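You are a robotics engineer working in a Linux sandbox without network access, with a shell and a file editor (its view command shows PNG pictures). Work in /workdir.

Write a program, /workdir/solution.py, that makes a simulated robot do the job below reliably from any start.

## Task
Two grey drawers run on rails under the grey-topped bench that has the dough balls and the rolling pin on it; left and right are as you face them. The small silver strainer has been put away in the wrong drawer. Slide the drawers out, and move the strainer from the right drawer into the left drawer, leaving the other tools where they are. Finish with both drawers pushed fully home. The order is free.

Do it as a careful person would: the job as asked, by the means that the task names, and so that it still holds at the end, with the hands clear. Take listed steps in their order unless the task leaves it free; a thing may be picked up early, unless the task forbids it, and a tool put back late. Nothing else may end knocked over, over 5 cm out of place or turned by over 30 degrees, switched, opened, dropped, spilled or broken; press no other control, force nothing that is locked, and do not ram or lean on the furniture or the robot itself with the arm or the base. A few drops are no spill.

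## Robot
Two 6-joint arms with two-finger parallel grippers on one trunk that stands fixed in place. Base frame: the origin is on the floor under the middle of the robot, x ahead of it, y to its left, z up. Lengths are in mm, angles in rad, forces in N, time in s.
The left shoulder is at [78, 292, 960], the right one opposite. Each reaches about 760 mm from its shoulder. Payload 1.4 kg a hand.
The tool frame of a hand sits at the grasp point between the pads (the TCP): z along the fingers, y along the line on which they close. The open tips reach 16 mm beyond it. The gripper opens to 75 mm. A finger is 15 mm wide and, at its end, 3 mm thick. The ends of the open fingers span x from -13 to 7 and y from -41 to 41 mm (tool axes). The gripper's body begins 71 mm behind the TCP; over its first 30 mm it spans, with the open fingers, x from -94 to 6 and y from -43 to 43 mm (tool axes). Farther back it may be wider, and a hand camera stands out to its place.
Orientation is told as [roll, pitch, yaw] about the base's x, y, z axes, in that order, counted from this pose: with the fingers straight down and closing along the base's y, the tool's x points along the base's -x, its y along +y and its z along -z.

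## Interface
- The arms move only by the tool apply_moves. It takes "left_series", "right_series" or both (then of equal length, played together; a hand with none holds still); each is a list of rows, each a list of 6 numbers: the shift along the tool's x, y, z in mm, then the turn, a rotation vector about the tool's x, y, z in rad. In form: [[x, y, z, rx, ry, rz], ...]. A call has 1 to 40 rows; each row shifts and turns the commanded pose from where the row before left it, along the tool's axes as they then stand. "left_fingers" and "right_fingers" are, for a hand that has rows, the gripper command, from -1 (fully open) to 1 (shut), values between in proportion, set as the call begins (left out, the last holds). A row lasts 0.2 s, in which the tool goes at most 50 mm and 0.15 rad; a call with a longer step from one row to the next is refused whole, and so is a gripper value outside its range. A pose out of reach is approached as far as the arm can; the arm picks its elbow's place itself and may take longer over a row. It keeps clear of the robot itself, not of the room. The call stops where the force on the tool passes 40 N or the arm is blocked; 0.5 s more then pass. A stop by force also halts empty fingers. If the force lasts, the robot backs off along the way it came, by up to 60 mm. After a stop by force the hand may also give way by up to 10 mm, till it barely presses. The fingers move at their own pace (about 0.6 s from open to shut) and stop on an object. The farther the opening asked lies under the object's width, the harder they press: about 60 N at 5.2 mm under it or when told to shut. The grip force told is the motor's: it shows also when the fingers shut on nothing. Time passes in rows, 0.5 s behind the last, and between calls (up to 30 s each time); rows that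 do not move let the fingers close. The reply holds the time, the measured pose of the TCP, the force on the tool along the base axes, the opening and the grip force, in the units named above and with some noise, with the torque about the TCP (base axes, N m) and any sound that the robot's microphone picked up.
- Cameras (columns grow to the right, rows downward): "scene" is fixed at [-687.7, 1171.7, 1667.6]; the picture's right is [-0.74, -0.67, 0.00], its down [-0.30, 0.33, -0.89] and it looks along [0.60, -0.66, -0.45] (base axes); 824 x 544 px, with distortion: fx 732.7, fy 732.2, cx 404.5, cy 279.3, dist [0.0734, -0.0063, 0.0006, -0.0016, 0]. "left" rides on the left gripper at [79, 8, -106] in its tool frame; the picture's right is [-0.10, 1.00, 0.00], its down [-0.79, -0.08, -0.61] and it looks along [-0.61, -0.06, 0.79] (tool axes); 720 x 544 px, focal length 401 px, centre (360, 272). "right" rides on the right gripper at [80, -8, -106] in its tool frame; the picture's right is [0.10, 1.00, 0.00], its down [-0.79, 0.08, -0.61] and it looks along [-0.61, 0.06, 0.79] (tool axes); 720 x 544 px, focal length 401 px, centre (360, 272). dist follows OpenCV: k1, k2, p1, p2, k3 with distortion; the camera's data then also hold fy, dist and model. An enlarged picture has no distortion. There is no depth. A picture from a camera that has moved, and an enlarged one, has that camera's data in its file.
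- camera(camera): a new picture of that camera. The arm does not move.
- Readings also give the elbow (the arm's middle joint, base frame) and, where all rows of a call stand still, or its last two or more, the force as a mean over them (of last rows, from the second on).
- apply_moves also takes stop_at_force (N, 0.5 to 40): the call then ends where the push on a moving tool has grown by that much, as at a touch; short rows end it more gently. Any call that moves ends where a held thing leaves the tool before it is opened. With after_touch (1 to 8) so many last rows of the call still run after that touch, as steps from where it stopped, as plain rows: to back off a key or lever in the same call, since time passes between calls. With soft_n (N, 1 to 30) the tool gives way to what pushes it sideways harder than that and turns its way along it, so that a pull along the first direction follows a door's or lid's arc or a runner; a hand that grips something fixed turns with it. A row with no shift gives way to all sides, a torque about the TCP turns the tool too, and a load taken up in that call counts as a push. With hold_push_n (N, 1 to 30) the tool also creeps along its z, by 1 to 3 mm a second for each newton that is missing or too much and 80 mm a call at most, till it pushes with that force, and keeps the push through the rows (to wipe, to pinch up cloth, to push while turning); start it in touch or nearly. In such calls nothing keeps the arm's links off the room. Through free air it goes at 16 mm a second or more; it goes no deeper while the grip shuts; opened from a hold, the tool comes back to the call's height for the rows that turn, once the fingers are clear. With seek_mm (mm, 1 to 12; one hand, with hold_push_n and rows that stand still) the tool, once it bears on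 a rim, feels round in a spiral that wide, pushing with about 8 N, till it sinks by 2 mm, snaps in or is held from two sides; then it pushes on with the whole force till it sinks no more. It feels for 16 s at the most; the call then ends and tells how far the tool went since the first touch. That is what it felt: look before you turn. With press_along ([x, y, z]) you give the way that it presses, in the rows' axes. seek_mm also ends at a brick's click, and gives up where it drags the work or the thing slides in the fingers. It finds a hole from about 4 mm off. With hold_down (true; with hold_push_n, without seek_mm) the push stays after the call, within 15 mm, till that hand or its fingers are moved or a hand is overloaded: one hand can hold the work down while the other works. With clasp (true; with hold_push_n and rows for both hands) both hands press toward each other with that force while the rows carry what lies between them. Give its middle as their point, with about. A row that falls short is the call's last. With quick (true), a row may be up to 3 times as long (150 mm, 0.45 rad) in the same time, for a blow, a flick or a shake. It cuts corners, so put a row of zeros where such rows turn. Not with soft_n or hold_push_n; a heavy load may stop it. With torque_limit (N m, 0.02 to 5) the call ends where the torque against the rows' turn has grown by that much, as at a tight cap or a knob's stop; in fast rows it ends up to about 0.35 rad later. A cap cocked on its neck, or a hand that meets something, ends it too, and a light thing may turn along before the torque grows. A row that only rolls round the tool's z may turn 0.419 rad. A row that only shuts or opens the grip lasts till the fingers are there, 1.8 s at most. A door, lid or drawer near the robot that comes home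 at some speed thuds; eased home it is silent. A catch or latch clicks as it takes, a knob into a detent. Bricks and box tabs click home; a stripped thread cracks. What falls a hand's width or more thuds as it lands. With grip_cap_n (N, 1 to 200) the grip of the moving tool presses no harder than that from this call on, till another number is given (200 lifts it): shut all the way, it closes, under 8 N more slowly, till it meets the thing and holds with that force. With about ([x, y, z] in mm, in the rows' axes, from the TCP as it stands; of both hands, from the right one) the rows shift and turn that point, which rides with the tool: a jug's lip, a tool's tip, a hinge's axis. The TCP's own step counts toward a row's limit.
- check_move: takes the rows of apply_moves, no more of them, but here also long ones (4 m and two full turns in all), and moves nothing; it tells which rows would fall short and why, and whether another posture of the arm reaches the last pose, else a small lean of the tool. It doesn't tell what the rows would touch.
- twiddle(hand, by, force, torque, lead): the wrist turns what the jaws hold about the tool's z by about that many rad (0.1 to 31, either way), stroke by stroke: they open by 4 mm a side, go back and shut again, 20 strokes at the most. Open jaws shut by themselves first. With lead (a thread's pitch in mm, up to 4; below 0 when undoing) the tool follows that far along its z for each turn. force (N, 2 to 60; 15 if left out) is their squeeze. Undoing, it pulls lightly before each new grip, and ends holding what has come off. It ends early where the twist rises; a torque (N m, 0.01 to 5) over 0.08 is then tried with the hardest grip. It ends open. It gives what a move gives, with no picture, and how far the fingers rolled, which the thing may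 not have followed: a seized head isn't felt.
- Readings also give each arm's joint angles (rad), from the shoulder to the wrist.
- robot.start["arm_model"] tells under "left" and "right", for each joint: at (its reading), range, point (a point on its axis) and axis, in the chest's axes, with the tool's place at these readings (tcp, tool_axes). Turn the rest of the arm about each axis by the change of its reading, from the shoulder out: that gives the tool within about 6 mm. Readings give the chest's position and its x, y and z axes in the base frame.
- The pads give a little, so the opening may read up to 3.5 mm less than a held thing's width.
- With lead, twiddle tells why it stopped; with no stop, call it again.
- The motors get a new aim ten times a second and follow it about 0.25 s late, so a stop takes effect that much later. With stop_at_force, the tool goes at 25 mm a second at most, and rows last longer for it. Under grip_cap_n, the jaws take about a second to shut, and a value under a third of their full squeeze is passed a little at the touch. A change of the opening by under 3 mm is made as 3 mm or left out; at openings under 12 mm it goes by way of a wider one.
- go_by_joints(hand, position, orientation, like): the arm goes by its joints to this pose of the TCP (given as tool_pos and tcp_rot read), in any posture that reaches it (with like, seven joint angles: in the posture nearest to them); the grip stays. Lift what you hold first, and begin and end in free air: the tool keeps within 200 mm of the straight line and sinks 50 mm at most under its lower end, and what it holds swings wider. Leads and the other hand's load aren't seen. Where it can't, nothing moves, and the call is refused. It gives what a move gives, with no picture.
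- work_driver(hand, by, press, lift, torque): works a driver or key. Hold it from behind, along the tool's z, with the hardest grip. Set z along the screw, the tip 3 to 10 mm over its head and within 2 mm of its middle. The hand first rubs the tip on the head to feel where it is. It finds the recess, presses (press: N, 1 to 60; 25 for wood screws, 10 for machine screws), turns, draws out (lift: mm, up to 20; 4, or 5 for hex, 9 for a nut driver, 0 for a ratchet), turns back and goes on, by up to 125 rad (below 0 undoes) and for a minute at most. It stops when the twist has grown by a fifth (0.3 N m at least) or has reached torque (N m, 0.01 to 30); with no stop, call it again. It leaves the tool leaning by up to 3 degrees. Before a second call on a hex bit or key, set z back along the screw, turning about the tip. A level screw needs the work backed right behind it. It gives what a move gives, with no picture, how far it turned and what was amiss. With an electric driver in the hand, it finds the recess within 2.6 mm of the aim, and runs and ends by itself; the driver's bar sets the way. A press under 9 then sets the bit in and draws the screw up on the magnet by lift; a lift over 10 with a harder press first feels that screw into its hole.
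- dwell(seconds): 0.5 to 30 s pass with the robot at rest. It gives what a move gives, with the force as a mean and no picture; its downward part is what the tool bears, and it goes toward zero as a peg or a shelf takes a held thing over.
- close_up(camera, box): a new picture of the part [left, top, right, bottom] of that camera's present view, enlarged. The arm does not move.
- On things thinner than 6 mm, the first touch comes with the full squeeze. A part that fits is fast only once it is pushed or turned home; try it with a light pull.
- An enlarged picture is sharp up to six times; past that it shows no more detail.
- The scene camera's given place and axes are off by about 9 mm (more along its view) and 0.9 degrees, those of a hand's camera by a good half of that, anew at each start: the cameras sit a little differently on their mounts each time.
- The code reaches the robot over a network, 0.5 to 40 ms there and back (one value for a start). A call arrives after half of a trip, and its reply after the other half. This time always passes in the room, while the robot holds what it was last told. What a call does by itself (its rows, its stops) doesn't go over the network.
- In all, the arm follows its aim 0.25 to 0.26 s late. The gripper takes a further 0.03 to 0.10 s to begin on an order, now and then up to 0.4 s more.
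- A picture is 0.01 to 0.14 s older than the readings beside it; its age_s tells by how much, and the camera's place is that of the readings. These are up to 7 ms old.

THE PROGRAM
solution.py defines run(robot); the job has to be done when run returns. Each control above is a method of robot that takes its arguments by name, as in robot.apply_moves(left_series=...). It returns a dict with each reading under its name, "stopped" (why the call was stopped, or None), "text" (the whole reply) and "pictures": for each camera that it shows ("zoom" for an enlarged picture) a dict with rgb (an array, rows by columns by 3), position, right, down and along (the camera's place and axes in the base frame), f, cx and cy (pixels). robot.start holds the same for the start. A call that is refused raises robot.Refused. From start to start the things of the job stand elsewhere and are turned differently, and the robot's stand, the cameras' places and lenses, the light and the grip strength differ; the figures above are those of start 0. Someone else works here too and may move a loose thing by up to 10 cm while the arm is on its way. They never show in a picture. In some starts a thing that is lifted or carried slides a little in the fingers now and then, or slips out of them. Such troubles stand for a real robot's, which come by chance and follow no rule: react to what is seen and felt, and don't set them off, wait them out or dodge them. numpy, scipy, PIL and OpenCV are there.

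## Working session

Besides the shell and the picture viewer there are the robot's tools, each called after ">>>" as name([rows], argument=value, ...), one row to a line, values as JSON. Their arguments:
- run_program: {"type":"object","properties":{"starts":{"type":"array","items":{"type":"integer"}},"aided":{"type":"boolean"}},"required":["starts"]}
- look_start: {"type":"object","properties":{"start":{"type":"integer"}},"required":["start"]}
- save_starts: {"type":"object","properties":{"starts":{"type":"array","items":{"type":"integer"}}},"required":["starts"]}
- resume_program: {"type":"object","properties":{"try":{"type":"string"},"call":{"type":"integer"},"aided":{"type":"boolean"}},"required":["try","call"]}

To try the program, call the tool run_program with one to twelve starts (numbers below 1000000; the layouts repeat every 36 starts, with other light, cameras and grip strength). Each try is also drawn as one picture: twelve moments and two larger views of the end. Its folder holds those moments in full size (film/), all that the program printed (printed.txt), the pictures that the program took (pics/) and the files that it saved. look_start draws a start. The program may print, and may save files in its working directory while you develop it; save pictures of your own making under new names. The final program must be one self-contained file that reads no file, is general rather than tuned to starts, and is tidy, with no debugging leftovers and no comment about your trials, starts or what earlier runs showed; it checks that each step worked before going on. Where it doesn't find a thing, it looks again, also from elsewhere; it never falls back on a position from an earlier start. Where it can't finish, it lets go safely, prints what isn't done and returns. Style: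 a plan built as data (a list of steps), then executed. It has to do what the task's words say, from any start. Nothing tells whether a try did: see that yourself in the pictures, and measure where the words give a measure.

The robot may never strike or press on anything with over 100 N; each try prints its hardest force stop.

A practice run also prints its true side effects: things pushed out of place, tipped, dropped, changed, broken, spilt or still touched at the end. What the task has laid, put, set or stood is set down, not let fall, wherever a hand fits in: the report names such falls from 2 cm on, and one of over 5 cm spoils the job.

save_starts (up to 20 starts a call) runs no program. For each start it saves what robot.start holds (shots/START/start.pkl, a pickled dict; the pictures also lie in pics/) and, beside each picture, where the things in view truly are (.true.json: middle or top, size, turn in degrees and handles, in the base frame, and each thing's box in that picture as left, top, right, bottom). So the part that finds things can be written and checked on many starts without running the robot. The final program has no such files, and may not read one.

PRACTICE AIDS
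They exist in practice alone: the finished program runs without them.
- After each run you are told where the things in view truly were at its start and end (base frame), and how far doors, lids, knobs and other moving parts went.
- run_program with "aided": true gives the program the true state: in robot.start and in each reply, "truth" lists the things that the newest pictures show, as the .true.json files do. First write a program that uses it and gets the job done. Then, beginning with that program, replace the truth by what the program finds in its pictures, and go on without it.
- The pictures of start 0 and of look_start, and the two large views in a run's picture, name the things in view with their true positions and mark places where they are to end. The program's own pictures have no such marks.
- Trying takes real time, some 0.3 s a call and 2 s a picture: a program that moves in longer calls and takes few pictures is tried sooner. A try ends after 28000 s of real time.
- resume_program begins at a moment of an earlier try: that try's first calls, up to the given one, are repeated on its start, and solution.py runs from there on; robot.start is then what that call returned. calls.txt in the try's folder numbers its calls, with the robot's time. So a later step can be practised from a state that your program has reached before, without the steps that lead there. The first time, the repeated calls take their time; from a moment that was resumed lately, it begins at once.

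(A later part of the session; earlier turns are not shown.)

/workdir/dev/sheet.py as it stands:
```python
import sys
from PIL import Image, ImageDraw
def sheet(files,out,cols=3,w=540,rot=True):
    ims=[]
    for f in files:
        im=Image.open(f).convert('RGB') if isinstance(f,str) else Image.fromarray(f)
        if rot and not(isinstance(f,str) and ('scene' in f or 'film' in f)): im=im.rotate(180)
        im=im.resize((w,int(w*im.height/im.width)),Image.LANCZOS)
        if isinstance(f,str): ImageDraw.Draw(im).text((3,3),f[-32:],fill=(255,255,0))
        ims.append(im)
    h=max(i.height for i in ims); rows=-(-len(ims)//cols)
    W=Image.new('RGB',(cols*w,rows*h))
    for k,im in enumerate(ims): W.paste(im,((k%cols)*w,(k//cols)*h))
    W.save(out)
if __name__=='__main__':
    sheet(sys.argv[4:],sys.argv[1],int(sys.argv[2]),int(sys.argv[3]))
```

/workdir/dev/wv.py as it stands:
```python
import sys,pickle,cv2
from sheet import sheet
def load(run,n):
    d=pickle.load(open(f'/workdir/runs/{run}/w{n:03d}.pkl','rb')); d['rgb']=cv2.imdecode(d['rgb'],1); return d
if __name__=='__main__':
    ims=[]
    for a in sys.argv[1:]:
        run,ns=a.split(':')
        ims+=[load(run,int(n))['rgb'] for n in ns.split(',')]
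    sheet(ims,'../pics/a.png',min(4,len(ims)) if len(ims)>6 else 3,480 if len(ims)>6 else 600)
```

>>> run_program(starts=[72,73,74,75,76,79,84,92,93,95,97,103], aided=true)

```text
start 72: the program ran to its end; ended at 437 s after 503 calls; force stops 0; side effects: none; picture: runs/011_start72/film.png
truly, at the start (base frame, mm): right shaping bench drawer middle [740.0, -130.0, 723.0], slid to 0.0 (shut 0.0, open 320.0); left shaping bench drawer middle [740.0, 230.0, 723.0], slid to 0.0 (shut 0.0, open 320.0)
truly, at the end (base frame, mm): right shaping bench drawer middle [740.0, -130.0, 723.0], slid to 0.0 (shut 0.0, open 320.0); left shaping bench drawer middle [740.0, 230.0, 723.0], slid to 0.0 (shut 0.0, open 320.0); tea strainer middle [818.0, 287.0, 720.0], turned 0.0 degrees; rolling pin middle [690.0, 380.0, 908.0], turned -90.0 degrees
truly, parts that move: right shaping bench drawer slides from 0 (shut) to 320 (open) mm: 0 at the start, 0 to 312.6 on the way, 0 at the end; left shaping bench drawer slides from 0 (shut) to 320 (open) mm: 0 at the start, 0 to 309.2 on the way, 0 at the end
Trying to push the left drawer home: the left arm can't reach
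The strainer lies in the left drawer, and both drawers are home.

start 73: the program ran to its end; ended at 365 s after 420 calls; force stops 0; side effects: none; picture: runs/011_start73/film.png
truly, at the start (base frame, mm): right shaping bench drawer middle [790.0, -180.0, 723.0], slid to 0.0 (shut 0.0, open 320.0); left shaping bench drawer middle [790.0, 180.0, 723.0], slid to 0.0 (shut 0.0, open 320.0); tea strainer middle [841.0, -180.0, 720.0], turned -178.0 degrees; rolling pin middle [740.0, 330.0, 908.0], turned -90.0 degrees; flour bowl middle [800.0, -280.0, 915.0], turned -180.0 degrees
truly, at the end (base frame, mm): right shaping bench drawer middle [790.0, -180.0, 723.0], slid to 0.0 (shut 0.0, open 320.0); left shaping bench drawer middle [790.0, 180.0, 723.0], slid to 0.0 (shut 0.0, open 320.0); left shaping bench drawer inside top [872.0, 180.0, 696.0], turned -90.0 degrees
truly, parts that move: right shaping bench drawer slides from 0 (shut) to 320 (open) mm: 0 at the start, 0 to 316.7 on the way, 0 at the end; left shaping bench drawer slides from 0 (shut) to 320 (open) mm: 0 at the start, 0 to 313.9 on the way, 0 at the end
The strainer lies in the left drawer, and both drawers are home.

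start 74: the program ran to its end; ended at 711 s after 774 calls; force stops 1, the hardest at 42 N; side effects: none; picture: runs/011_start74/film.png
truly, at the start (base frame, mm): right shaping bench drawer middle [827.0, 360.0, 723.0], slid to 0.0 (shut 0.0, open 320.0); left shaping bench drawer middle [573.0, 615.0, 723.0], slid to 0.0 (shut 0.0, open 320.0); dough ball middle [721.0, 509.0, 899.0]; rolling pin middle [431.0, 686.0, 908.0], turned -45.0 degrees
truly, at the end (base frame, mm): right shaping bench drawer middle [601.0, 134.0, 723.0], slid to 320.0 (shut 0.0, open 320.0); left shaping bench drawer middle [388.0, 430.0, 723.0], slid to 261.0 (shut 0.0, open 320.0); tea strainer middle [361.0, 334.0, 699.0], turned -34.0 degrees; left shaping bench drawer inside top [446.0, 489.0, 696.0], turned -45.0 degrees; rolling pin middle [431.0, 686.0, 908.0], turned -45.0 degrees; wooden spatula middle [375.0, 559.0, 702.0], turned -133.0 degrees; whisk middle [446.0, 489.0, 723.0], turned -136.0 degrees; flour scoop middle [517.0, 418.0, 717.0], turned -137.0 degrees
truly, parts that move: right shaping bench drawer slides from 0 (shut) to 320 (open) mm: 0 at the start, 0 to 320 on the way, 320 at the end; left shaping bench drawer slides from 0 (shut) to 320 (open) mm: 0 at the start, 0 to 261 on the way, 261 at the end
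Trying to move the strainer into the left drawer: the left arm was stopped: stopped in row 2 (left hand): the held thing left the tool; the commanded pose is now the measured one
Trying to move the strainer into the left drawer: the strainer was missed
Trying to move the strainer into the left drawer: the strainer was missed
Trying to move the strainer into the left drawer: the strainer was missed
Trying to move the strainer into the left drawer: the strainer was missed
Trying to move the strainer into the left drawer: the left arm can't reach
Trying to move the strainer into the left drawer: the left arm was stopped: stopped in row 2 (left hand): the force on the tool passed its limit at 42 N (the readings are from after the stop); the commanded pose is now the measured one
Not done: move the strainer into the left drawer; push the left drawer home; push the right drawer home; take the hands clear

start 75: the program ran to its end; ended at 574 s after 644 calls; force stops 0; side effects: none; picture: runs/011_start75/film.png
truly, at the start (base frame, mm): right shaping bench drawer middle [740.0, -130.0, 723.0], slid to 0.0 (shut 0.0, open 320.0); left shaping bench drawer middle [740.0, 230.0, 723.0], slid to 0.0 (shut 0.0, open 320.0)
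truly, at the end (base frame, mm): right shaping bench drawer middle [740.0, -130.0, 723.0], slid to 0.0 (shut 0.0, open 320.0); left shaping bench drawer middle [740.0, 230.0, 723.0], slid to 0.0 (shut 0.0, open 320.0); tea strainer middle [742.0, 178.0, 728.0], turned 170.0 degrees; left shaping bench drawer inside top [822.0, 230.0, 696.0], turned -90.0 degrees; rolling pin middle [690.0, 380.0, 908.0], turned -90.0 degrees
truly, parts that move: right shaping bench drawer slides from 0 (shut) to 320 (open) mm: 0 at the start, 0 to 317.4 on the way, 0 at the end; left shaping bench drawer slides from 0 (shut) to 320 (open) mm: 0 at the start, 0 to 314.8 on the way, 0 at the end
Trying to move the strainer into the left drawer: the strainer is no longer where it was seen
Trying to move the strainer into the left drawer: the strainer is no longer where it was seen
Trying to push the left drawer home: the left arm can't reach
The strainer lies in the left drawer, and both drawers are home.

start 76: the program ran to its end; ended at 415 s after 486 calls; force stops 0; side effects: none; picture: runs/011_start76/film.png
truly, at the start (base frame, mm): right shaping bench drawer middle [690.0, -130.0, 723.0], slid to 0.0 (shut 0.0, open 320.0); left shaping bench drawer middle [690.0, 230.0, 723.0], slid to 0.0 (shut 0.0, open 320.0); rolling pin middle [640.0, 380.0, 908.0], turned -90.0 degrees; flour bowl middle [700.0, -230.0, 915.0], turned -180.0 degrees; pastry brush middle [770.0, 450.0, 886.0], turned -100.0 degrees; dough in a tub middle [750.0, -500.0, 907.0], turned 180.0 degrees; dough tub middle [750.0, -500.0, 944.0], turned -90.0 degrees; dough ball middle [720.0, 50.0, 899.0]; dough tub lid middle [750.0, -500.0, 1003.0], turned -90.0 degrees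; whisk middle [772.0, 230.0, 723.0], turned 179.0 degrees
truly, at the end (base frame, mm): right shaping bench drawer middle [690.0, -130.0, 723.0], slid to -0.0 (shut 0.0, open 320.0); left shaping bench drawer middle [690.0, 230.0, 723.0], slid to 0.0 (shut 0.0, open 320.0); tea strainer middle [685.0, 287.0, 720.0], turned 0.0 degrees; rolling pin middle [640.0, 380.0, 908.0], turned -90.0 degrees
truly, parts that move: right shaping bench drawer slides from 0 (shut) to 320 (open) mm: 0 at the start, 0 to 257.5 on the way, -0 at the end; left shaping bench drawer slides from 0 (shut) to 320 (open) mm: 0 at the start, 0 to 279.6 on the way, 0 at the end
The strainer lies in the left drawer, and both drawers are home.

start 79: the program ran to its end; ended at 393 s after 454 calls; force stops 0; side effects: none; picture: runs/011_start79/film.png
truly, at the start (base frame, mm): right shaping bench drawer middle [790.0, -130.0, 723.0], slid to 0.0 (shut 0.0, open 320.0); left shaping bench drawer middle [790.0, 230.0, 723.0], slid to 0.0 (shut 0.0, open 320.0); rolling pin middle [740.0, 380.0, 908.0], turned -90.0 degrees; flour bowl middle [800.0, -230.0, 915.0], turned -180.0 degrees
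truly, at the end (base frame, mm): right shaping bench drawer middle [790.0, -130.0, 723.0], slid to 0.0 (shut 0.0, open 320.0); left shaping bench drawer middle [790.0, 230.0, 723.0], slid to 0.0 (shut 0.0, open 320.0)
truly, parts that move: right shaping bench drawer slides from 0 (shut) to 320 (open) mm: 0 at the start, 0 to 320 on the way, 0 at the end; left shaping bench drawer slides from 0 (shut) to 320 (open) mm: 0 at the start, 0 to 315.8 on the way, 0 at the end
The strainer lies in the left drawer, and both drawers are home.

start 84: the program ran to its end; ended at 433 s after 509 calls; force stops 0; side effects: none; picture: runs/011_start84/film.png
truly, at the start (base frame, mm): right shaping bench drawer middle [690.0, -80.0, 723.0], slid to 0.0 (shut 0.0, open 320.0); left shaping bench drawer middle [690.0, 280.0, 723.0], slid to 0.0 (shut 0.0, open 320.0); rolling pin middle [640.0, 430.0, 908.0], turned -90.0 degrees; flour bowl middle [700.0, -180.0, 915.0], turned -180.0 degrees; dough ball middle [720.0, 100.0, 899.0]; dough in a tub middle [750.0, -450.0, 907.0], turned 180.0 degrees; dough tub middle [750.0, -450.0, 944.0], turned -90.0 degrees; dough tub lid middle [750.0, -450.0, 1003.0], turned -90.0 degrees; pastry brush middle [770.0, 500.0, 886.0], turned -100.0 degrees; flour scoop middle [772.0, 180.0, 717.0], turned 179.0 degrees; whisk middle [772.0, 280.0, 723.0], turned 179.0 degrees; dough ball middle [830.0, 200.0, 899.0]
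truly, at the end (base frame, mm): right shaping bench drawer middle [690.0, -80.0, 723.0], slid to -0.0 (shut 0.0, open 320.0); left shaping bench drawer middle [690.0, 280.0, 723.0], slid to -0.0 (shut 0.0, open 320.0); rolling pin middle [640.0, 430.0, 908.0], turned -90.0 degrees
truly, parts that move: right shaping bench drawer slides from 0 (shut) to 320 (open) mm: 0 at the start, 0 to 263 on the way, -0 at the end; left shaping bench drawer slides from 0 (shut) to 320 (open) mm: 0 at the start, 0 to 257.6 on the way, -0 at the end
Trying to push the right drawer home: the right arm can't reach
Trying to push the right drawer home: the right arm can't reach
The strainer lies in the left drawer, and both drawers are home.

start 92: the program ran to its end; ended at 330 s after 379 calls; force stops 0; side effects: none; picture: runs/011_start92/film.png
truly, at the start (base frame, mm): right shaping bench drawer middle [840.0, -230.0, 723.0], slid to 0.0 (shut 0.0, open 320.0); left shaping bench drawer middle [840.0, 130.0, 723.0], slid to 0.0 (shut 0.0, open 320.0)
truly, at the end (base frame, mm): right shaping bench drawer middle [840.0, -230.0, 723.0], slid to 0.0 (shut 0.0, open 320.0); left shaping bench drawer middle [840.0, 130.0, 723.0], slid to 0.0 (shut 0.0, open 320.0); tea strainer middle [785.0, 185.0, 724.0], turned 65.0 degrees
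truly, parts that move: right shaping bench drawer slides from 0 (shut) to 320 (open) mm: 0 at the start, 0 to 316.9 on the way, 0 at the end; left shaping bench drawer slides from 0 (shut) to 320 (open) mm: 0 at the start, 0 to 313.6 on the way, 0 at the end
The strainer lies in the left drawer, and both drawers are home.

start 93: the program ran to its end; ended at 373 s after 433 calls; force stops 0; side effects: none; picture: runs/011_start93/film.png
truly, at the start (base frame, mm): right shaping bench drawer middle [790.0, -130.0, 723.0], slid to 0.0 (shut 0.0, open 320.0); left shaping bench drawer middle [790.0, 230.0, 723.0], slid to 0.0 (shut 0.0, open 320.0); rolling pin middle [740.0, 380.0, 908.0], turned -90.0 degrees; flour bowl middle [800.0, -230.0, 915.0], turned -180.0 degrees
truly, at the end (base frame, mm): right shaping bench drawer middle [790.0, -130.0, 723.0], slid to 0.0 (shut 0.0, open 320.0); left shaping bench drawer middle [790.0, 230.0, 723.0], slid to 0.0 (shut 0.0, open 320.0)
truly, parts that move: right shaping bench drawer slides from 0 (shut) to 320 (open) mm: 0 at the start, 0 to 318.2 on the way, 0 at the end; left shaping bench drawer slides from 0 (shut) to 320 (open) mm: 0 at the start, 0 to 312.1 on the way, 0 at the end
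The strainer lies in the left drawer, and both drawers are home.

start 95: the program ran to its end; ended at 415 s after 506 calls; force stops 0; side effects: none; picture: runs/011_start95/film.png
truly, at the start (base frame, mm): right shaping bench drawer middle [690.0, -80.0, 723.0], slid to 0.0 (shut 0.0, open 320.0); left shaping bench drawer middle [690.0, 280.0, 723.0], slid to 0.0 (shut 0.0, open 320.0); rolling pin middle [640.0, 430.0, 908.0], turned -90.0 degrees; flour bowl middle [700.0, -180.0, 915.0], turned -180.0 degrees; dough ball middle [720.0, 100.0, 899.0]; dough in a tub middle [750.0, -450.0, 907.0], turned 180.0 degrees; dough tub middle [750.0, -450.0, 944.0], turned -90.0 degrees; dough tub lid middle [750.0, -450.0, 1003.0], turned -90.0 degrees; pastry brush middle [770.0, 500.0, 886.0], turned -100.0 degrees; wooden spatula middle [772.0, 380.0, 702.0], turned -178.0 degrees; flour scoop middle [772.0, 180.0, 717.0], turned 179.0 degrees; whisk middle [772.0, 280.0, 723.0], turned 179.0 degrees; dough ball middle [830.0, 200.0, 899.0]
truly, at the end (base frame, mm): right shaping bench drawer middle [690.0, -80.0, 723.0], slid to 0.0 (shut 0.0, open 320.0); left shaping bench drawer middle [690.0, 280.0, 723.0], slid to -0.0 (shut 0.0, open 320.0); rolling pin middle [640.0, 430.0, 908.0], turned -90.0 degrees
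truly, parts that move: right shaping bench drawer slides from 0 (shut) to 320 (open) mm: 0 at the start, 0 to 262.5 on the way, 0 at the end; left shaping bench drawer slides from 0 (shut) to 320 (open) mm: 0 at the start, 0 to 259.5 on the way, -0 at the end
The strainer lies in the left drawer, and both drawers are home.

start 97: the program ran to its end; ended at 358 s after 427 calls; force stops 0; side effects: none; picture: runs/011_start97/film.png
truly, at the start (base frame, mm): right shaping bench drawer middle [790.0, -180.0, 723.0], slid to 0.0 (shut 0.0, open 320.0); left shaping bench drawer middle [790.0, 180.0, 723.0], slid to 0.0 (shut 0.0, open 320.0)
truly, at the end (base frame, mm): right shaping bench drawer middle [790.0, -180.0, 723.0], slid to 0.0 (shut 0.0, open 320.0); left shaping bench drawer middle [790.0, 180.0, 723.0], slid to 0.0 (shut 0.0, open 320.0); tea strainer middle [776.0, 95.0, 734.0], turned 135.0 degrees
truly, parts that move: right shaping bench drawer slides from 0 (shut) to 320 (open) mm: 0 at the start, 0 to 317.8 on the way, 0 at the end; left shaping bench drawer slides from 0 (shut) to 320 (open) mm: 0 at the start, 0 to 300.2 on the way, 0 at the end
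The strainer lies in the left drawer, and both drawers are home.

start 103: the program ran to its end; ended at 459 s after 528 calls; force stops 0; side effects: none; picture: runs/011_start103/film.png
truly, at the start (base frame, mm): right shaping bench drawer middle [790.0, -180.0, 723.0], slid to 0.0 (shut 0.0, open 320.0); left shaping bench drawer middle [790.0, 180.0, 723.0], slid to 0.0 (shut 0.0, open 320.0)
truly, at the end (base frame, mm): right shaping bench drawer middle [790.0, -180.0, 723.0], slid to 0.0 (shut 0.0, open 320.0); left shaping bench drawer middle [790.0, 180.0, 723.0], slid to 0.0 (shut 0.0, open 320.0); tea strainer middle [837.0, 201.0, 735.0], turned 89.0 degrees
truly, parts that move: right shaping bench drawer slides from 0 (shut) to 320 (open) mm: 0 at the start, 0 to 311.7 on the way, 0 at the end; left shaping bench drawer slides from 0 (shut) to 320 (open) mm: 0 at the start, 0 to 314.5 on the way, 0 at the end
Trying to move the strainer into the left drawer: the right arm was stopped: stopped in row 2 (right hand): the held thing left the tool; the commanded pose is now the measured one
The strainer lies in the left drawer, and both drawers are home.
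```

```bash
cd /workdir/runs && for s in 72 73 74 75 76 79 84 92 93 95 97 103; do echo "== $s"; grep -E "^(TRANSFER|PEEK|HAND|TROUBLE in (take_over|follow|run_rows))" 011_start$s/log.txt | cut -c1-200; done
```

```text
== 72
TRANSFER 1.09 left width 14 [-59.    0.9   6.3] z [ 4.2 -1.3 -9. ] out [-50.   0.  70.] to [-11.6 236.  730.4] 0 in [-25.   0.  70.] 3.3s
PEEK 26 [ 4.2 -0.  -0. ] [1.6 3.7 0.8] 0.60 0.70 [309.2, 312.6] [531.0, -134.0, 720.0] 4.0 3 [694.0, 745.0]
HAND 27 17.1 [309.2, 312.6] [533.0, -140.0, 720.0] 4.0 3 [694.0, 745.0]
HAND 28 26.0 [309.2, 312.6] [510.0, 289.0, 720.0] 0.0 3 [694.0, 745.0]
== 73
TRANSFER 2.24 right width 14 [-52.5   1.7   5.8] z [-5.  -2.4 -8.3] out [ 0.  0. 70.] to [-215.3   68.   729.8] -89 in [ 0.  0. 70.] 3.2s
PEEK 21 [0.5 0.2 6.9] [ 1.5  2.  -0.6] 0.52 0.76 [313.9, 316.7] [524.0, -179.0, 720.0] -178.0 3 [694.0, 745.0]
HAND 22 16.8 [313.9, 316.7] [524.0, -180.0, 720.0] -178.0 1 [695.0, 744.0]
HAND 23 25.8 [313.9, 316.7] [410.0, 127.0, 720.0] -85.0 3 [694.0, 745.0]
== 74
TRANSFER 2.18 left width 14 [-58.4   1.8   6.3] z [ 3.4 -2.6 -9. ] out [-50.   0.  70.] to [-157.8   68.   730.4] -90 in [ 0.  0. 70.] 2.8s
PEEK 25 [ 0.6 -0.3  5.3] [ 1.   1.2 -1.4] 0.56 0.67 [260.9, 320.0] [663.0, 207.0, 720.0] 51.0 3 [694.0, 745.0]
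HAND 26 16.7 [260.9, 320.0] [668.0, 203.0, 721.0] 52.0 6 [692.0, 749.0]
TROUBLE in run_rows the left arm was stopped: stopped in row 2 (left hand): the held thing left the tool; the commanded pose is now the measured one
TROUBLE in follow the left arm was stopped: stopped in row 2 (left hand): the held thing left the tool; the commanded pose is now the measured one
HAND 27 0.0 [260.9, 320.0] [400.0, 335.0, 699.0] -33.0 166 [654.0, 743.0]
HAND 28 25.8 [260.9, 320.0] [400.0, 335.0, 699.0] -33.0 166 [654.0, 743.0]
TRANSFER 2.96 left width 4 [22.3 25.4  3.8] z [-2.8 -0.3 -9.6] out [ 0.  0. 70.] to [-140.7  300.   730.4] 180 in [ 0.  0. 70.] 2.6s
PEEK 39 [  4.2  -8.5 -10.1] [ 1.  -1.4 -1. ] 0.53 0.67 [260.9, 320.0] [400.0, 335.0, 699.0] -33.0 166 [654.0, 743.0]
HAND 40 0.0 [260.9, 320.0] [393.0, 336.0, 699.0] -36.0 166 [654.0, 743.0]
HAND 41 16.0 [260.9, 320.0] [390.0, 336.0, 699.0] -38.0 166 [654.0, 743.0]
TRANSFER 3.19 left width 4 [20.  26.3  3.7] z [ 3.1 -2.6 -9.1] out [ 0.  0. 40.] to [-142.5  284.   729.4] 142 in [ 0.  0. 70.] 2.9s
PEEK 53 [  7.3   0.3 -10.9] [-1.3 -1.1  1.1] 0.46 0.58 [260.9, 320.0] [389.0, 336.0, 699.0] -38.0 166 [654.0, 743.0]
HAND 54 0.0 [260.9, 320.0] [365.0, 339.0, 699.0] -43.0 166 [654.0, 743.0]
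HAND 55 16.0 [260.9, 320.0] [365.0, 339.0, 699.0] -43.0 166 [654.0, 743.0]
TRANSFER 4.42 left width 14 [-56.6   0.    7. ] z [  0.9   0.  -10. ] out [ 0.  0. 70.] to [-141.7  284.   730. ] 80 in [ 0.  0. 70.] 3.2s
PEEK 66 [  4.8  10.9 -13.4] [-0.4  0.1  0.3] 0.56 0.77 [260.9, 320.0] [365.0, 339.0, 699.0] -43.0 166 [654.0, 743.0]
HAND 67 0.8 [260.9, 320.0] [365.0, 338.0, 699.0] -42.0 166 [653.0, 744.0]
HAND 68 26.2 [260.9, 320.0] [365.0, 337.0, 699.0] -41.0 166 [654.0, 743.0]
TRANSFER 3.41 left width 14 [-54.8   0.    6.9] z [-1.7  0.  -9.8] out [ 0.  0. 70.] to [-136.5  284.   730.4] 80 in [ 0.  0. 70.] 3.2s
PEEK 79 [ 5.1  5.2 -9.8] [1.8 1.4 0.7] 0.52 0.68 [260.9, 320.0] [365.0, 337.0, 699.0] -41.0 166 [654.0, 743.0]
HAND 80 0.0 [260.9, 320.0] [361.0, 334.0, 699.0] -34.0 166 [653.0, 744.0]
HAND 81 25.8 [260.9, 320.0] [361.0, 334.0, 699.0] -34.0 166 [654.0, 743.0]
TRANSFER 22.54 left width 14 [-75.2  -1.9  -6.6] z [1.7 2.7 9.5] out [ 0.  0. 70.] to [-142.   124.   721.8] -80 in [ 0.  0. 70.] 0.9s
TRANSFER 8.65 left width 14 [-56.   -1.9  -6.7] z [0.  2.8 9.6] out [ 0.  0. 70.] to [-127.2  268.   710.2] 90 in [ 0.  0. 70.] 2.9s
PEEK 102 [ 3.1  9.8 -3.1] [1.  1.8 1.1] 0.50 0.69 [260.9, 320.0] [361.0, 334.0, 699.0] -34.0 166 [654.0, 743.0]
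TROUBLE in run_rows the left arm was stopped: stopped in row 2 (left hand): the force on the tool passed its limit at 42 N (the readings are from after the stop); the commanded pose is now the measure
TROUBLE in follow the left arm was stopped: stopped in row 2 (left hand): the force on the tool passed its limit at 42 N (the readings are from after the stop); the commanded pose is now the measured 
== 75
TRANSFER 3.62 right width 4 [23.5 24.2  3.1] z [-5.7  2.6 -7.8] out [-85.   0.  40.] to [-198.5  124.   730.4] -140 in [ 0.  0. 70.] 2.8s
PEEK 26 [0.3 1.6 4. ] [-1.4 -6.8  2.6] 0.35 0.40 [314.8, 317.4] [574.0, -86.0, 720.0] -173.0 3 [694.0, 745.0]
TRANSFER 4.02 left width 4 [ 14.3 -30.5   2.5] z [-7.7 -1.4 -6.3] out [-50.   0.  40.] to [-191.4  260.   730.4] 160 in [ 0.  0. 70.] 2.5s
PEEK 37 [ 4.4 -2.6 -1.8] [-0.1 -8.7  0.2] 0.31 0.31 [314.8, 317.4] [574.0, -86.0, 720.0] -173.0 3 [694.0, 745.0]
TRANSFER 3.97 right width 4 [ 22.9 -24.8   3.6] z [-4.3 -1.2 -8.9] out [-85.   0.  40.] to [-200.3  116.   732.4] 170 in [ 0.  0. 70.] 2.6s
PEEK 48 [ 4.4  1.6 -2.5] [ 2.8 -1.5 -1.4] 0.62 0.62 [314.8, 317.4] [574.0, -86.0, 720.0] -173.0 3 [694.0, 745.0]
HAND 49 3.2 [314.8, 317.4] [573.0, -80.0, 720.0] -170.0 4 [694.0, 746.0]
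HAND 50 15.9 [314.8, 317.4] [427.0, 178.0, 728.0] 171.0 14 [683.0, 772.0]
== 76
TRANSFER 2.04 left width 14 [-75.2   1.    6.8] z [ 1.7 -1.4 -9.8] out [ 0.  0. 70.] to [-75.6 236.  730.4] 0 in [ 0.  0. 70.] 3.1s
PEEK 26 [-5.4  5.3 -0.7] [-2.1 -1.6 -1.9] 0.54 0.72 [279.6, 257.5] [430.0, -124.0, 720.0] 5.0 3 [694.0, 745.0]
HAND 27 17.0 [279.6, 257.5] [430.0, -126.0, 720.0] 7.0 2 [695.0, 745.0]
HAND 28 26.0 [279.6, 257.5] [405.0, 287.0, 720.0] 0.0 3 [694.0, 745.0]
== 79
TRANSFER 2.57 left width 4 [  2.4 -33.7   3.1] z [-6.   1.7 -7.8] out [-25.   0.  40.] to [-192.2  244.   730.4] 180 in [ 0.  0. 70.] 2.7s
PEEK 23 [4.7 0.1 0.6] [-1.9 -1.   1. ] 0.52 0.58 [315.8, 320.0] [570.0, -81.0, 720.0] 174.0 3 [694.0, 745.0]
HAND 24 3.1 [315.8, 320.0] [576.0, -80.0, 723.0] 177.0 4 [692.0, 754.0]
HAND 25 16.1 [315.8, 320.0] [479.0, 296.0, 723.0] -177.0 9 [690.0, 757.0]
== 84
TRANSFER 2.66 left width 14 [-75.2   0.    6.9] z [ 1.7  0.  -9.8] out [-85.   0.  40.] to [-53.7 236.  730.4] -10 in [ 0.  0. 70.] 2.5s
PEEK 25 [ 0.1  0.9 -0.1] [-2.   0.7  1.3] 0.53 0.69 [257.6, 263.0] [496.0, -64.0, 720.0] 3.0 3 [694.0, 745.0]
HAND 26 17.2 [257.6, 263.0] [496.0, -65.0, 720.0] 3.0 3 [694.0, 745.0]
HAND 27 26.1 [257.6, 263.0] [431.0, 344.0, 720.0] -10.0 3 [694.0, 745.0]
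== 92
TRANSFER 3.72 right width 4 [-13.8 -30.8   3.1] z [ 6.2 -0.5 -7.8] out [-85.   0.  70.] to [-190.3  268.   732.4] 90 in [ 0.  0. 70.] 2.6s
PEEK 22 [0.9 6.7 6.1] [-3.9 -0.9  1.2] 0.54 0.64 [313.6, 316.9] [635.0, -222.0, 720.0] -6.0 3 [694.0, 745.0]
HAND 23 4.8 [313.6, 316.9] [636.0, -221.0, 721.0] -8.0 2 [696.0, 747.0]
HAND 24 15.5 [313.6, 316.9] [486.0, 183.0, 742.0] 83.0 19 [689.0, 796.0]
== 93
TRANSFER 3.25 right width 4 [13.5 30.2  3.2] z [-5.7  2.1 -8. ] out [-50.   0.  70.] to [-210.7   68.   730.4] -90 in [ 0.  0. 70.] 2.7s
PEEK 22 [1.5 6.9 4.6] [ 1.3 -0.4  0.1] 0.67 0.67 [312.1, 318.2] [595.0, -129.0, 720.0] -178.0 3 [694.0, 745.0]
HAND 23 5.3 [312.1, 318.2] [596.0, -127.0, 721.0] -175.0 7 [692.0, 749.0]
HAND 24 16.1 [312.1, 318.2]
== 95
TRANSFER 2.11 left width 4 [ 22.9 -24.8   3.6] z [-4.3 -1.2 -8.9] out [-85.   0.  70.] to [-127.1  244.   730.4] 170 in [-25.   0.  40.] 2.6s
PEEK 26 [ 0.6 -5.6 -2. ] [-3.5 -0.2  1.1] 0.68 0.68 [259.5, 262.5] [510.0, -75.0, 720.0] -176.0 3 [694.0, 745.0]
HAND 27 5.1 [259.5, 262.5] [517.0, -58.0, 720.0] -160.0 2 [693.0, 747.0]
HAND 28 16.2 [259.5, 262.5] [446.0, 350.0, 722.0] -176.0 9 [693.0, 751.0]
TROUBLE in run_rows the left arm was stopped: stopped in row 2 (left hand): the arm was blocked (forearm on something outside); the commanded pose is now the measured one
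== 97
TRANSFER 4.02 right width 14 [-75.8   0.9   6.7] z [ 2.6 -1.3 -9.6] out [-85.   0.  40.] to [-196.3  132.   729.8] 139 in [ 0.  0. 70.] 3.0s
PEEK 21 [ 2.1 -1.   2.3] [-0.3 -2.1 -0.9] 0.64 0.69 [300.2, 317.8] [597.0, -123.0, 720.0] -5.0 3 [694.0, 745.0]
HAND 22 17.2 [300.2, 317.8] [597.0, -125.0, 720.0] -2.0 0 [695.0, 744.0]
HAND 23 26.1 [300.2, 317.8] [473.0, 97.0, 725.0] 136.0 12 [685.0, 765.0]
== 103
TRANSFER 3.41 right width 14 [-57.8   0.9   6.7] z [ 2.6 -1.3 -9.6] out [-50.   0.  40.] to [-198.8  124.   729.8] 149 in [ 0.  0. 70.] 3.2s
PEEK 21 [-1.   2.2  2.6] [1.7 1.5 2.1] 0.54 0.71 [314.5, 311.7] [586.0, -172.0, 720.0] 9.0 3 [694.0, 745.0]
HAND 22 17.2 [314.5, 311.7] [587.0, -171.0, 720.0] 6.0 2 [694.0, 747.0]
TROUBLE in run_rows the right arm was stopped: stopped in row 2 (right hand): the held thing left the tool; the commanded pose is now the measured one
TROUBLE in follow the right arm was stopped: stopped in row 2 (right hand): the held thing left the tool; the commanded pose is now the measured one
HAND 23 0.0 [314.5, 311.7] [508.0, -170.0, 720.0] 2.0 3 [694.0, 745.0]
HAND 24 26.1 [314.5, 311.7] [508.0, -170.0, 720.0] 2.0 3 [694.0, 745.0]
TRANSFER 2.64 left width 4 [ 9.3 32.5  3.1] z [ 5.1 -3.6 -7.8] out [-25.   0.  70.] to [-119.   244.   730.4] 90 in [ 0.  0. 70.] 3.0s
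PEEK 35 [-6.2 -2.3  3.4] [-4.9 -0.6 -0.4] 0.54 0.75 [314.5, 311.7] [508.0, -170.0, 720.0] 2.0 3 [694.0, 745.0]
HAND 36 5.1 [314.5, 311.7] [505.0, -164.0, 720.0] -5.0 2 [695.0, 745.0]
HAND 37 16.4 [314.5, 311.7] [517.0, 203.0, 738.0] 78.0 23 [678.0, 797.0]
```

```bash
cd /workdir/runs && grep -n -A42 "^HAND 26" 011_start74/log.txt | cut -c1-200; grep -n -B12 -A8 "^TROUBLE in run_rows" 011_start95/log.txt | cut -c1-220
```

```text
139:HAND 26 16.7 [260.9, 320.0] [668.0, 203.0, 721.0] 52.0 6 [692.0, 749.0]
140-  l 172.2 2 [ -68.  -171.7  721.8] lag [ 0.3 -0.2 -5.8] [ 0.2 -0.2  0.1] F [ 4.1 -0.6 -1.8] op 16.7 32.6
141-  l 173.5 4 [ -70.3 -168.   735.3] lag [ -4.    0.9 -10.5] [0.5 1.  0.1] F [ 9.7 -3.3 -2.8] op 16.7 32.5
142-  l 174.6 3 [ -70.3 -168.1  747.1] lag [ -6.7   1.6 -15.9] [0.6 1.5 0.1] F [-2.8  1.2 -3.1] op 16.7 32.9
143-  l 175.7 3 [ -68.8 -170.7  764.5] lag [ -6.6   1.5 -15.7] [0.6 1.5 0. ] F [-1.7  0.4 -1.3] op 16.7 32.5
144-  follow miss [-1.   1.4 -3.4]
145-  l 176.6 2 [ -72.9 -175.1  777.5] lag [ 0.4  2.4 -8.4] [ 0.2  0.5 -0.1] F [ 7.1 -1.7 -2.6] op 16.7 32.2
146-  l 177.7 3 [ -89.6 -170.2  776.5] lag [ -4.    2.  -10.7] [ 0.2  1.6 -0.4] F [ 8.9 -2.6 -1.9] op 16.7 32.2
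147-  l 178.6 2 [ -98.6 -171.4  781.5] lag [ -3.8   1.8 -10.9] [ 0.1  1.6 -0.4] F [10.3 -2.3 -2. ] op 16.7 33.0
148-  l 179.5 2 [-107.1 -173.   788.1] lag [ -2.2   1.6 -10. ] [ 0.2  1.1 -0.3] F [12.5 -3.5 -2.3] op 16.7 32.8
149-  l 180.4 2 [-117.8 -171.6  793.7] lag [-3.1  2.  -9.6] [ 0.2  1.2 -0.3] F [ 6.5 -2.  -2.5] op 16.7 32.8
150-  follow miss [-0.   0.5  0.8]
151-  l 181.4 2 [-119.5 -169.5  797.6] lag [ -5.9   2.5 -16. ] [ 0.3  1.8 -0.3] F [ 0.3  0.3 -2.6] op 16.7 32.6
152-  l 182.5 3 [-118.6 -171.9  812.5] lag [ -5.4   1.8 -15.2] [ 0.3  1.8 -0.3] F [ 0.4  0.1 -2.7] op 16.7 32.3
153-  l 183.4 2 [-117.8 -172.3  824.4] lag [ -4.9   1.8 -14.7] [ 0.3  1.6 -0.3] F [-5.6  2.7 -1.7] op 16.7 32.9
154-  l 184.3 2 [-117.7 -173.   834.6] lag [ -4.3   1.3 -14.9] [ 0.3  1.6 -0.3] F [-0.7  0.6 -3.6] op 16.7 32.5
155-  follow miss [ 0.1 -0.9 -0.3]
156-  l 185.2 2 [-117.9 -160.   850. ] lag [-3.3 -0.4 -9.2] [0.3 0.9 0.1] F [ 8.8 -3.2 -1.4] op 16.7 33.1
157-  l 186.1 2 [-119.8 -141.7  846.2] lag [-3.3  0.  -8.4] [0.5 1.3 0.4] F [ 6.9 -2.7 -1.2] op 16.7 32.9
158-  l 187.0 2 [-121.9 -124.7  843.7] lag [-2.9  0.2 -7.9] [0.5 1.2 0.1] F [ 9.4 -3.5 -1.8] op 16.7 32.5
159-  l 188.0 2 [-124.7 -107.8  842.2] lag [-2.8 -0.1 -7.2] [0.7 1.4 0.3] F [ 6.9 -3.  -0.3] op 16.7 32.2
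160-  l 188.9 2 [-127.2  -90.5  840.2] lag [-3.   0.  -7.1] [0.4 1.5 0.4] F [ 6.8 -1.8 -1.3] op 16.7 32.1
161-  l 190.0 2 [-129.9  -73.2  838.5] lag [-3.5  0.1 -7.3] [0.4 1.1 0.3] F [ 7.2 -1.7 -2.4] op 16.7 32.7
162-  l 191.0 2 [-131.5  -57.1  837.6] lag [-2.6  0.1 -6.9] [0.4 1.3 0.4] F [ 7.2 -1.8 -2. ] op 16.7 32.8
163-  l 191.9 2 [-133.6  -40.8  837.6] lag [-1.6 -0.  -5.5] [0.6 1.  0.1] F [ 6.7 -2.  -1.3] op 16.7 32.8
164-  l 192.8 2 [-136.8  -23.3  836.1] lag [-1.8 -0.2 -4.9] [0.2 0.9 0.2] F [ 1.9 -0.1  0.5] op 16.7 32.7
165-  follow miss [ 0.1 -0.4  1.3]
166-  l 193.7 2 [-137.1   -8.8  837.2] lag [ 0.9 -0.5 -3.6] [0.5 0.6 0.2] F [ 6.8 -0.2 -3.4] op 16.7 32.9
167-  l 194.7 2 [-139.3   10.1  836. ] lag [ 0.9  1.  -3.9] [0.4 0.3 0.2] F [ 4.2 -0.7 -1. ] op 16.7 32.5
168-  l 195.6 2 [-142.6   26.5  836.6] lag [ 0.9  0.8 -3.1] [0.4 0.5 0.2] F [ 3.6 -1.  -3.1] op 16.7 32.6
169-  l 196.6 2 [-145.6   42.6  835.5] lag [ 0.9  0.  -3.5] [0.4 0.4 0.2] F [ 1.3 -0.1 -1.8] op 16.7 33.1
170-  l 197.5 2 [-148.6   62.2  833.9] lag [-1.7  1.2 -5. ] [0.4 1.  0.3] F [ 3.6 -0.3 -0.4] op 16.3 32.4
171-  l 198.4 2 [-151.9   78.1  834.3] lag [-3.7  0.5 -5.4] [0.3 1.2 0.3] F [-3.  -1.2 -2.9] op 16.3 32.5
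172-  l 199.4 2 [-151.8   93.1  837.7] lag [-2.6  0.7 -2.4] [0.4 0.6 0.1] F [-5.3 -2.  -1.5] op 16.3 32.4
173-  l 200.3 2 [-152.7  109.2  839.7] lag [-1.5  1.1  1.3] [ 1.   0.  -0.1] F [-2.4 -2.4 -0.6] op 16.3 33.1
174-  l 201.2 2 [-155.   125.6  836.8] lag [-0.8  1.1  1.4] [ 0.8  0.1 -0.2] F [-5.5 -4.  -0.2] op 16.3 32.5
175-  follow miss [ 0.9 -0.6  2. ]
176-  l 202.2 2 [-152.5  124.7  828.2] lag [1.9 2.2 3.8] [ 0.9 -0.1 -0.2] F [-0.2  0.   2.6] op 16.3 32.5
177-  l 203.3 3 [-154.1  125.5  815.6] lag [2.1 2.4 3.6] [ 0.8 -0.1 -0.2] F [0.8 0.  2.2] op 16.3 32.5
178-  l 204.2 2 [-155.9  126.5  804.6] lag [1.1 2.3 4. ] [ 0.8 -0.1 -0.2] F [-1.1 -1.1  2.5] op 16.3 32.2
179-  l 205.1 2 [-154.9  126.2  793. ] lag [2.  2.9 3.9] [ 0.9 -0.1 -0.3] F [ 0.  -0.9  1.5] op 16.3 32.6
180-  follow miss [ 1.  -0.   0.2]
181-  l 206.0 2 [-155.5  126.4  784.1] lag [1.8 2.8 3.4] [ 0.8 -0.1 -0.2] F [0.2 0.2 2.1] op 16.3 33.2
257-  l 293.8 2 [-272.6  179.5  788.6] lag [ 2.2 -0.4  2.4] [ 0.1 -0.1  0.3] F [-0.3 -0.9  1.8] op 29.4 0.1
258-  l 294.8 2 [-270.2  180.1  779. ] lag [ 3.1 -0.1  2.8] [ 0.2 -0.2  0.3] F [-0.1 -0.4  3.4] op 29.4 0.1
259-  l 295.7 2 [-269.7  180.3  768.1] lag [2.5 0.2 2.1] [ 0.2 -0.2  0.2] F [ 0.2 -1.2  3. ] op 29.4 0.1
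260-  l 296.7 2 [-269.   180.2  758.1] lag [1.3 0.3 1.6] [ 0.2 -0.2  0.2] F [-0.2 -0.9  3.7] op 29.4 0.0
261-  l 297.6 2 [-268.7  181.3  747.6] lag [-0.8  1.5  0.5] [0.3 0.2 0.3] F [-1.5 -1.6  2.2] op 29.4 0.0
262-  follow miss [-2.7  1.3 -1.4]
263-  l 299.1 4 [-264.2  180.7  748.4] lag [3.7 0.9 1.3] [-0.1 -1.   0.8] F [-0.9 -0.9  1.1] op 11.1 53.7
264-  l 302.9 16 [-174.4  185.7  743.3] lag [-65.2   6.1  -3.8] [ 0.6 13.4  0.7] F [-15.4   2.1  12.2] op 10.8 54.3
265-  l 304.8 7 [-102.9  185.7  743.3] lag [-62.6   6.2  -3.8] [ 0.9 13.3  0.6] F [-19.8   4.5  10.6] op 10.8 54.8
266-  l 306.6 6 [-88.9 186.  743.1] lag [-66.    6.4  -4. ] [ 0.9 13.3  0.6] F [-20.    1.9  10. ] op 10.8 54.1 EXTRA ['the left forearm leant on something, up to 20 N']
267-  l 307.5 2 [-88.8 186.3 743. ] lag [-69.3   6.7  -4.1] [ 0.9 13.3  0.6] F [-25.3   2.8   6.9] op 10.8 54.0 EXTRA ['the left forearm leant on something, up to 35 N', 'hardest press of base, trunk or arm so far: 35 N'
268-  l 309.5 0 [-91.3 186.2 743.9] lag [-0.3  0.1  0.3] [ 0.1  0.1 -0. ] F [-1.1  0.1 -0.2] op 10.8 54.6 EXTRA ['hardest press of base, trunk or arm so far: 56 N']
269:TROUBLE in run_rows the left arm was stopped: stopped in row 2 (left hand): the arm was blocked (forearm on something outside); the commanded pose is now the measured one
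270-TROUBLE in command the left arm was stopped: stopped in row 2 (left hand): the arm was blocked (forearm on something outside); the commanded pose is now the measured one
271-DRAG (array([1., 0., 0.]), np.float64(178.69491568676364)) {'to_stop': False} stopped True [-91.3 186.2 743.9]
272-  l 310.8 4 [-95.1 186.6 744.2] lag [-4.1  0.6  0.6] [ 0.1  0.6 -0.4] F [-6.8  1.4  2.4] op 23.1 0.1 EXTRA ['hardest press of base, trunk or arm so far: 56 N']
273-  l 313.1 9 [-95.4 186.2 750.1] lag [ -4.7   1.1 -53.9] [ 0.   0.2 -0.1] F [ -6.    0.1 -28.7] op 23.4 0.1 EXTRA ['hardest press of base, trunk or arm so far: 56 N']
274-LOOK 34 left BAD [26, 0, 2] 0.65 corr [0. 0. 0.] [ 0.  0. -0.] off [ 0.1 -1.3 -2.3] slides [ 91.3 264. ] [84.8, 262.5] [616.0, 349.0, 721.0] 180.0 17 [688.0, 755.0]
275-STROKE left 0.0 ('left', array([-90.,  45.,   0.]), 0.0) 0.3s
276-  l 314.4 0 [-95.6 186.8 745.2] lag [-0.2  0.6 -4.9] [-0.1 -0.   0.1] F [-2.5  0.5 -1.2] op 23.4 0.1 EXTRA ['hardest press of base, trunk or arm so far: 56 N']
277-  l 317.4 11 [-131.4  179.1  792.2] lag [ 2.3 -0.9  0.8] [-0.4 -0.2 -0.3] F [1.7 0.6 0.1] op 24.0 0.0 EXTRA ['hardest press of base, trunk or arm so far: 56 N']
```

```bash
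cd /workdir/dev && python3 wv.py 011_start74:25,26,27,29,30,31
```

```text
(no output)
```

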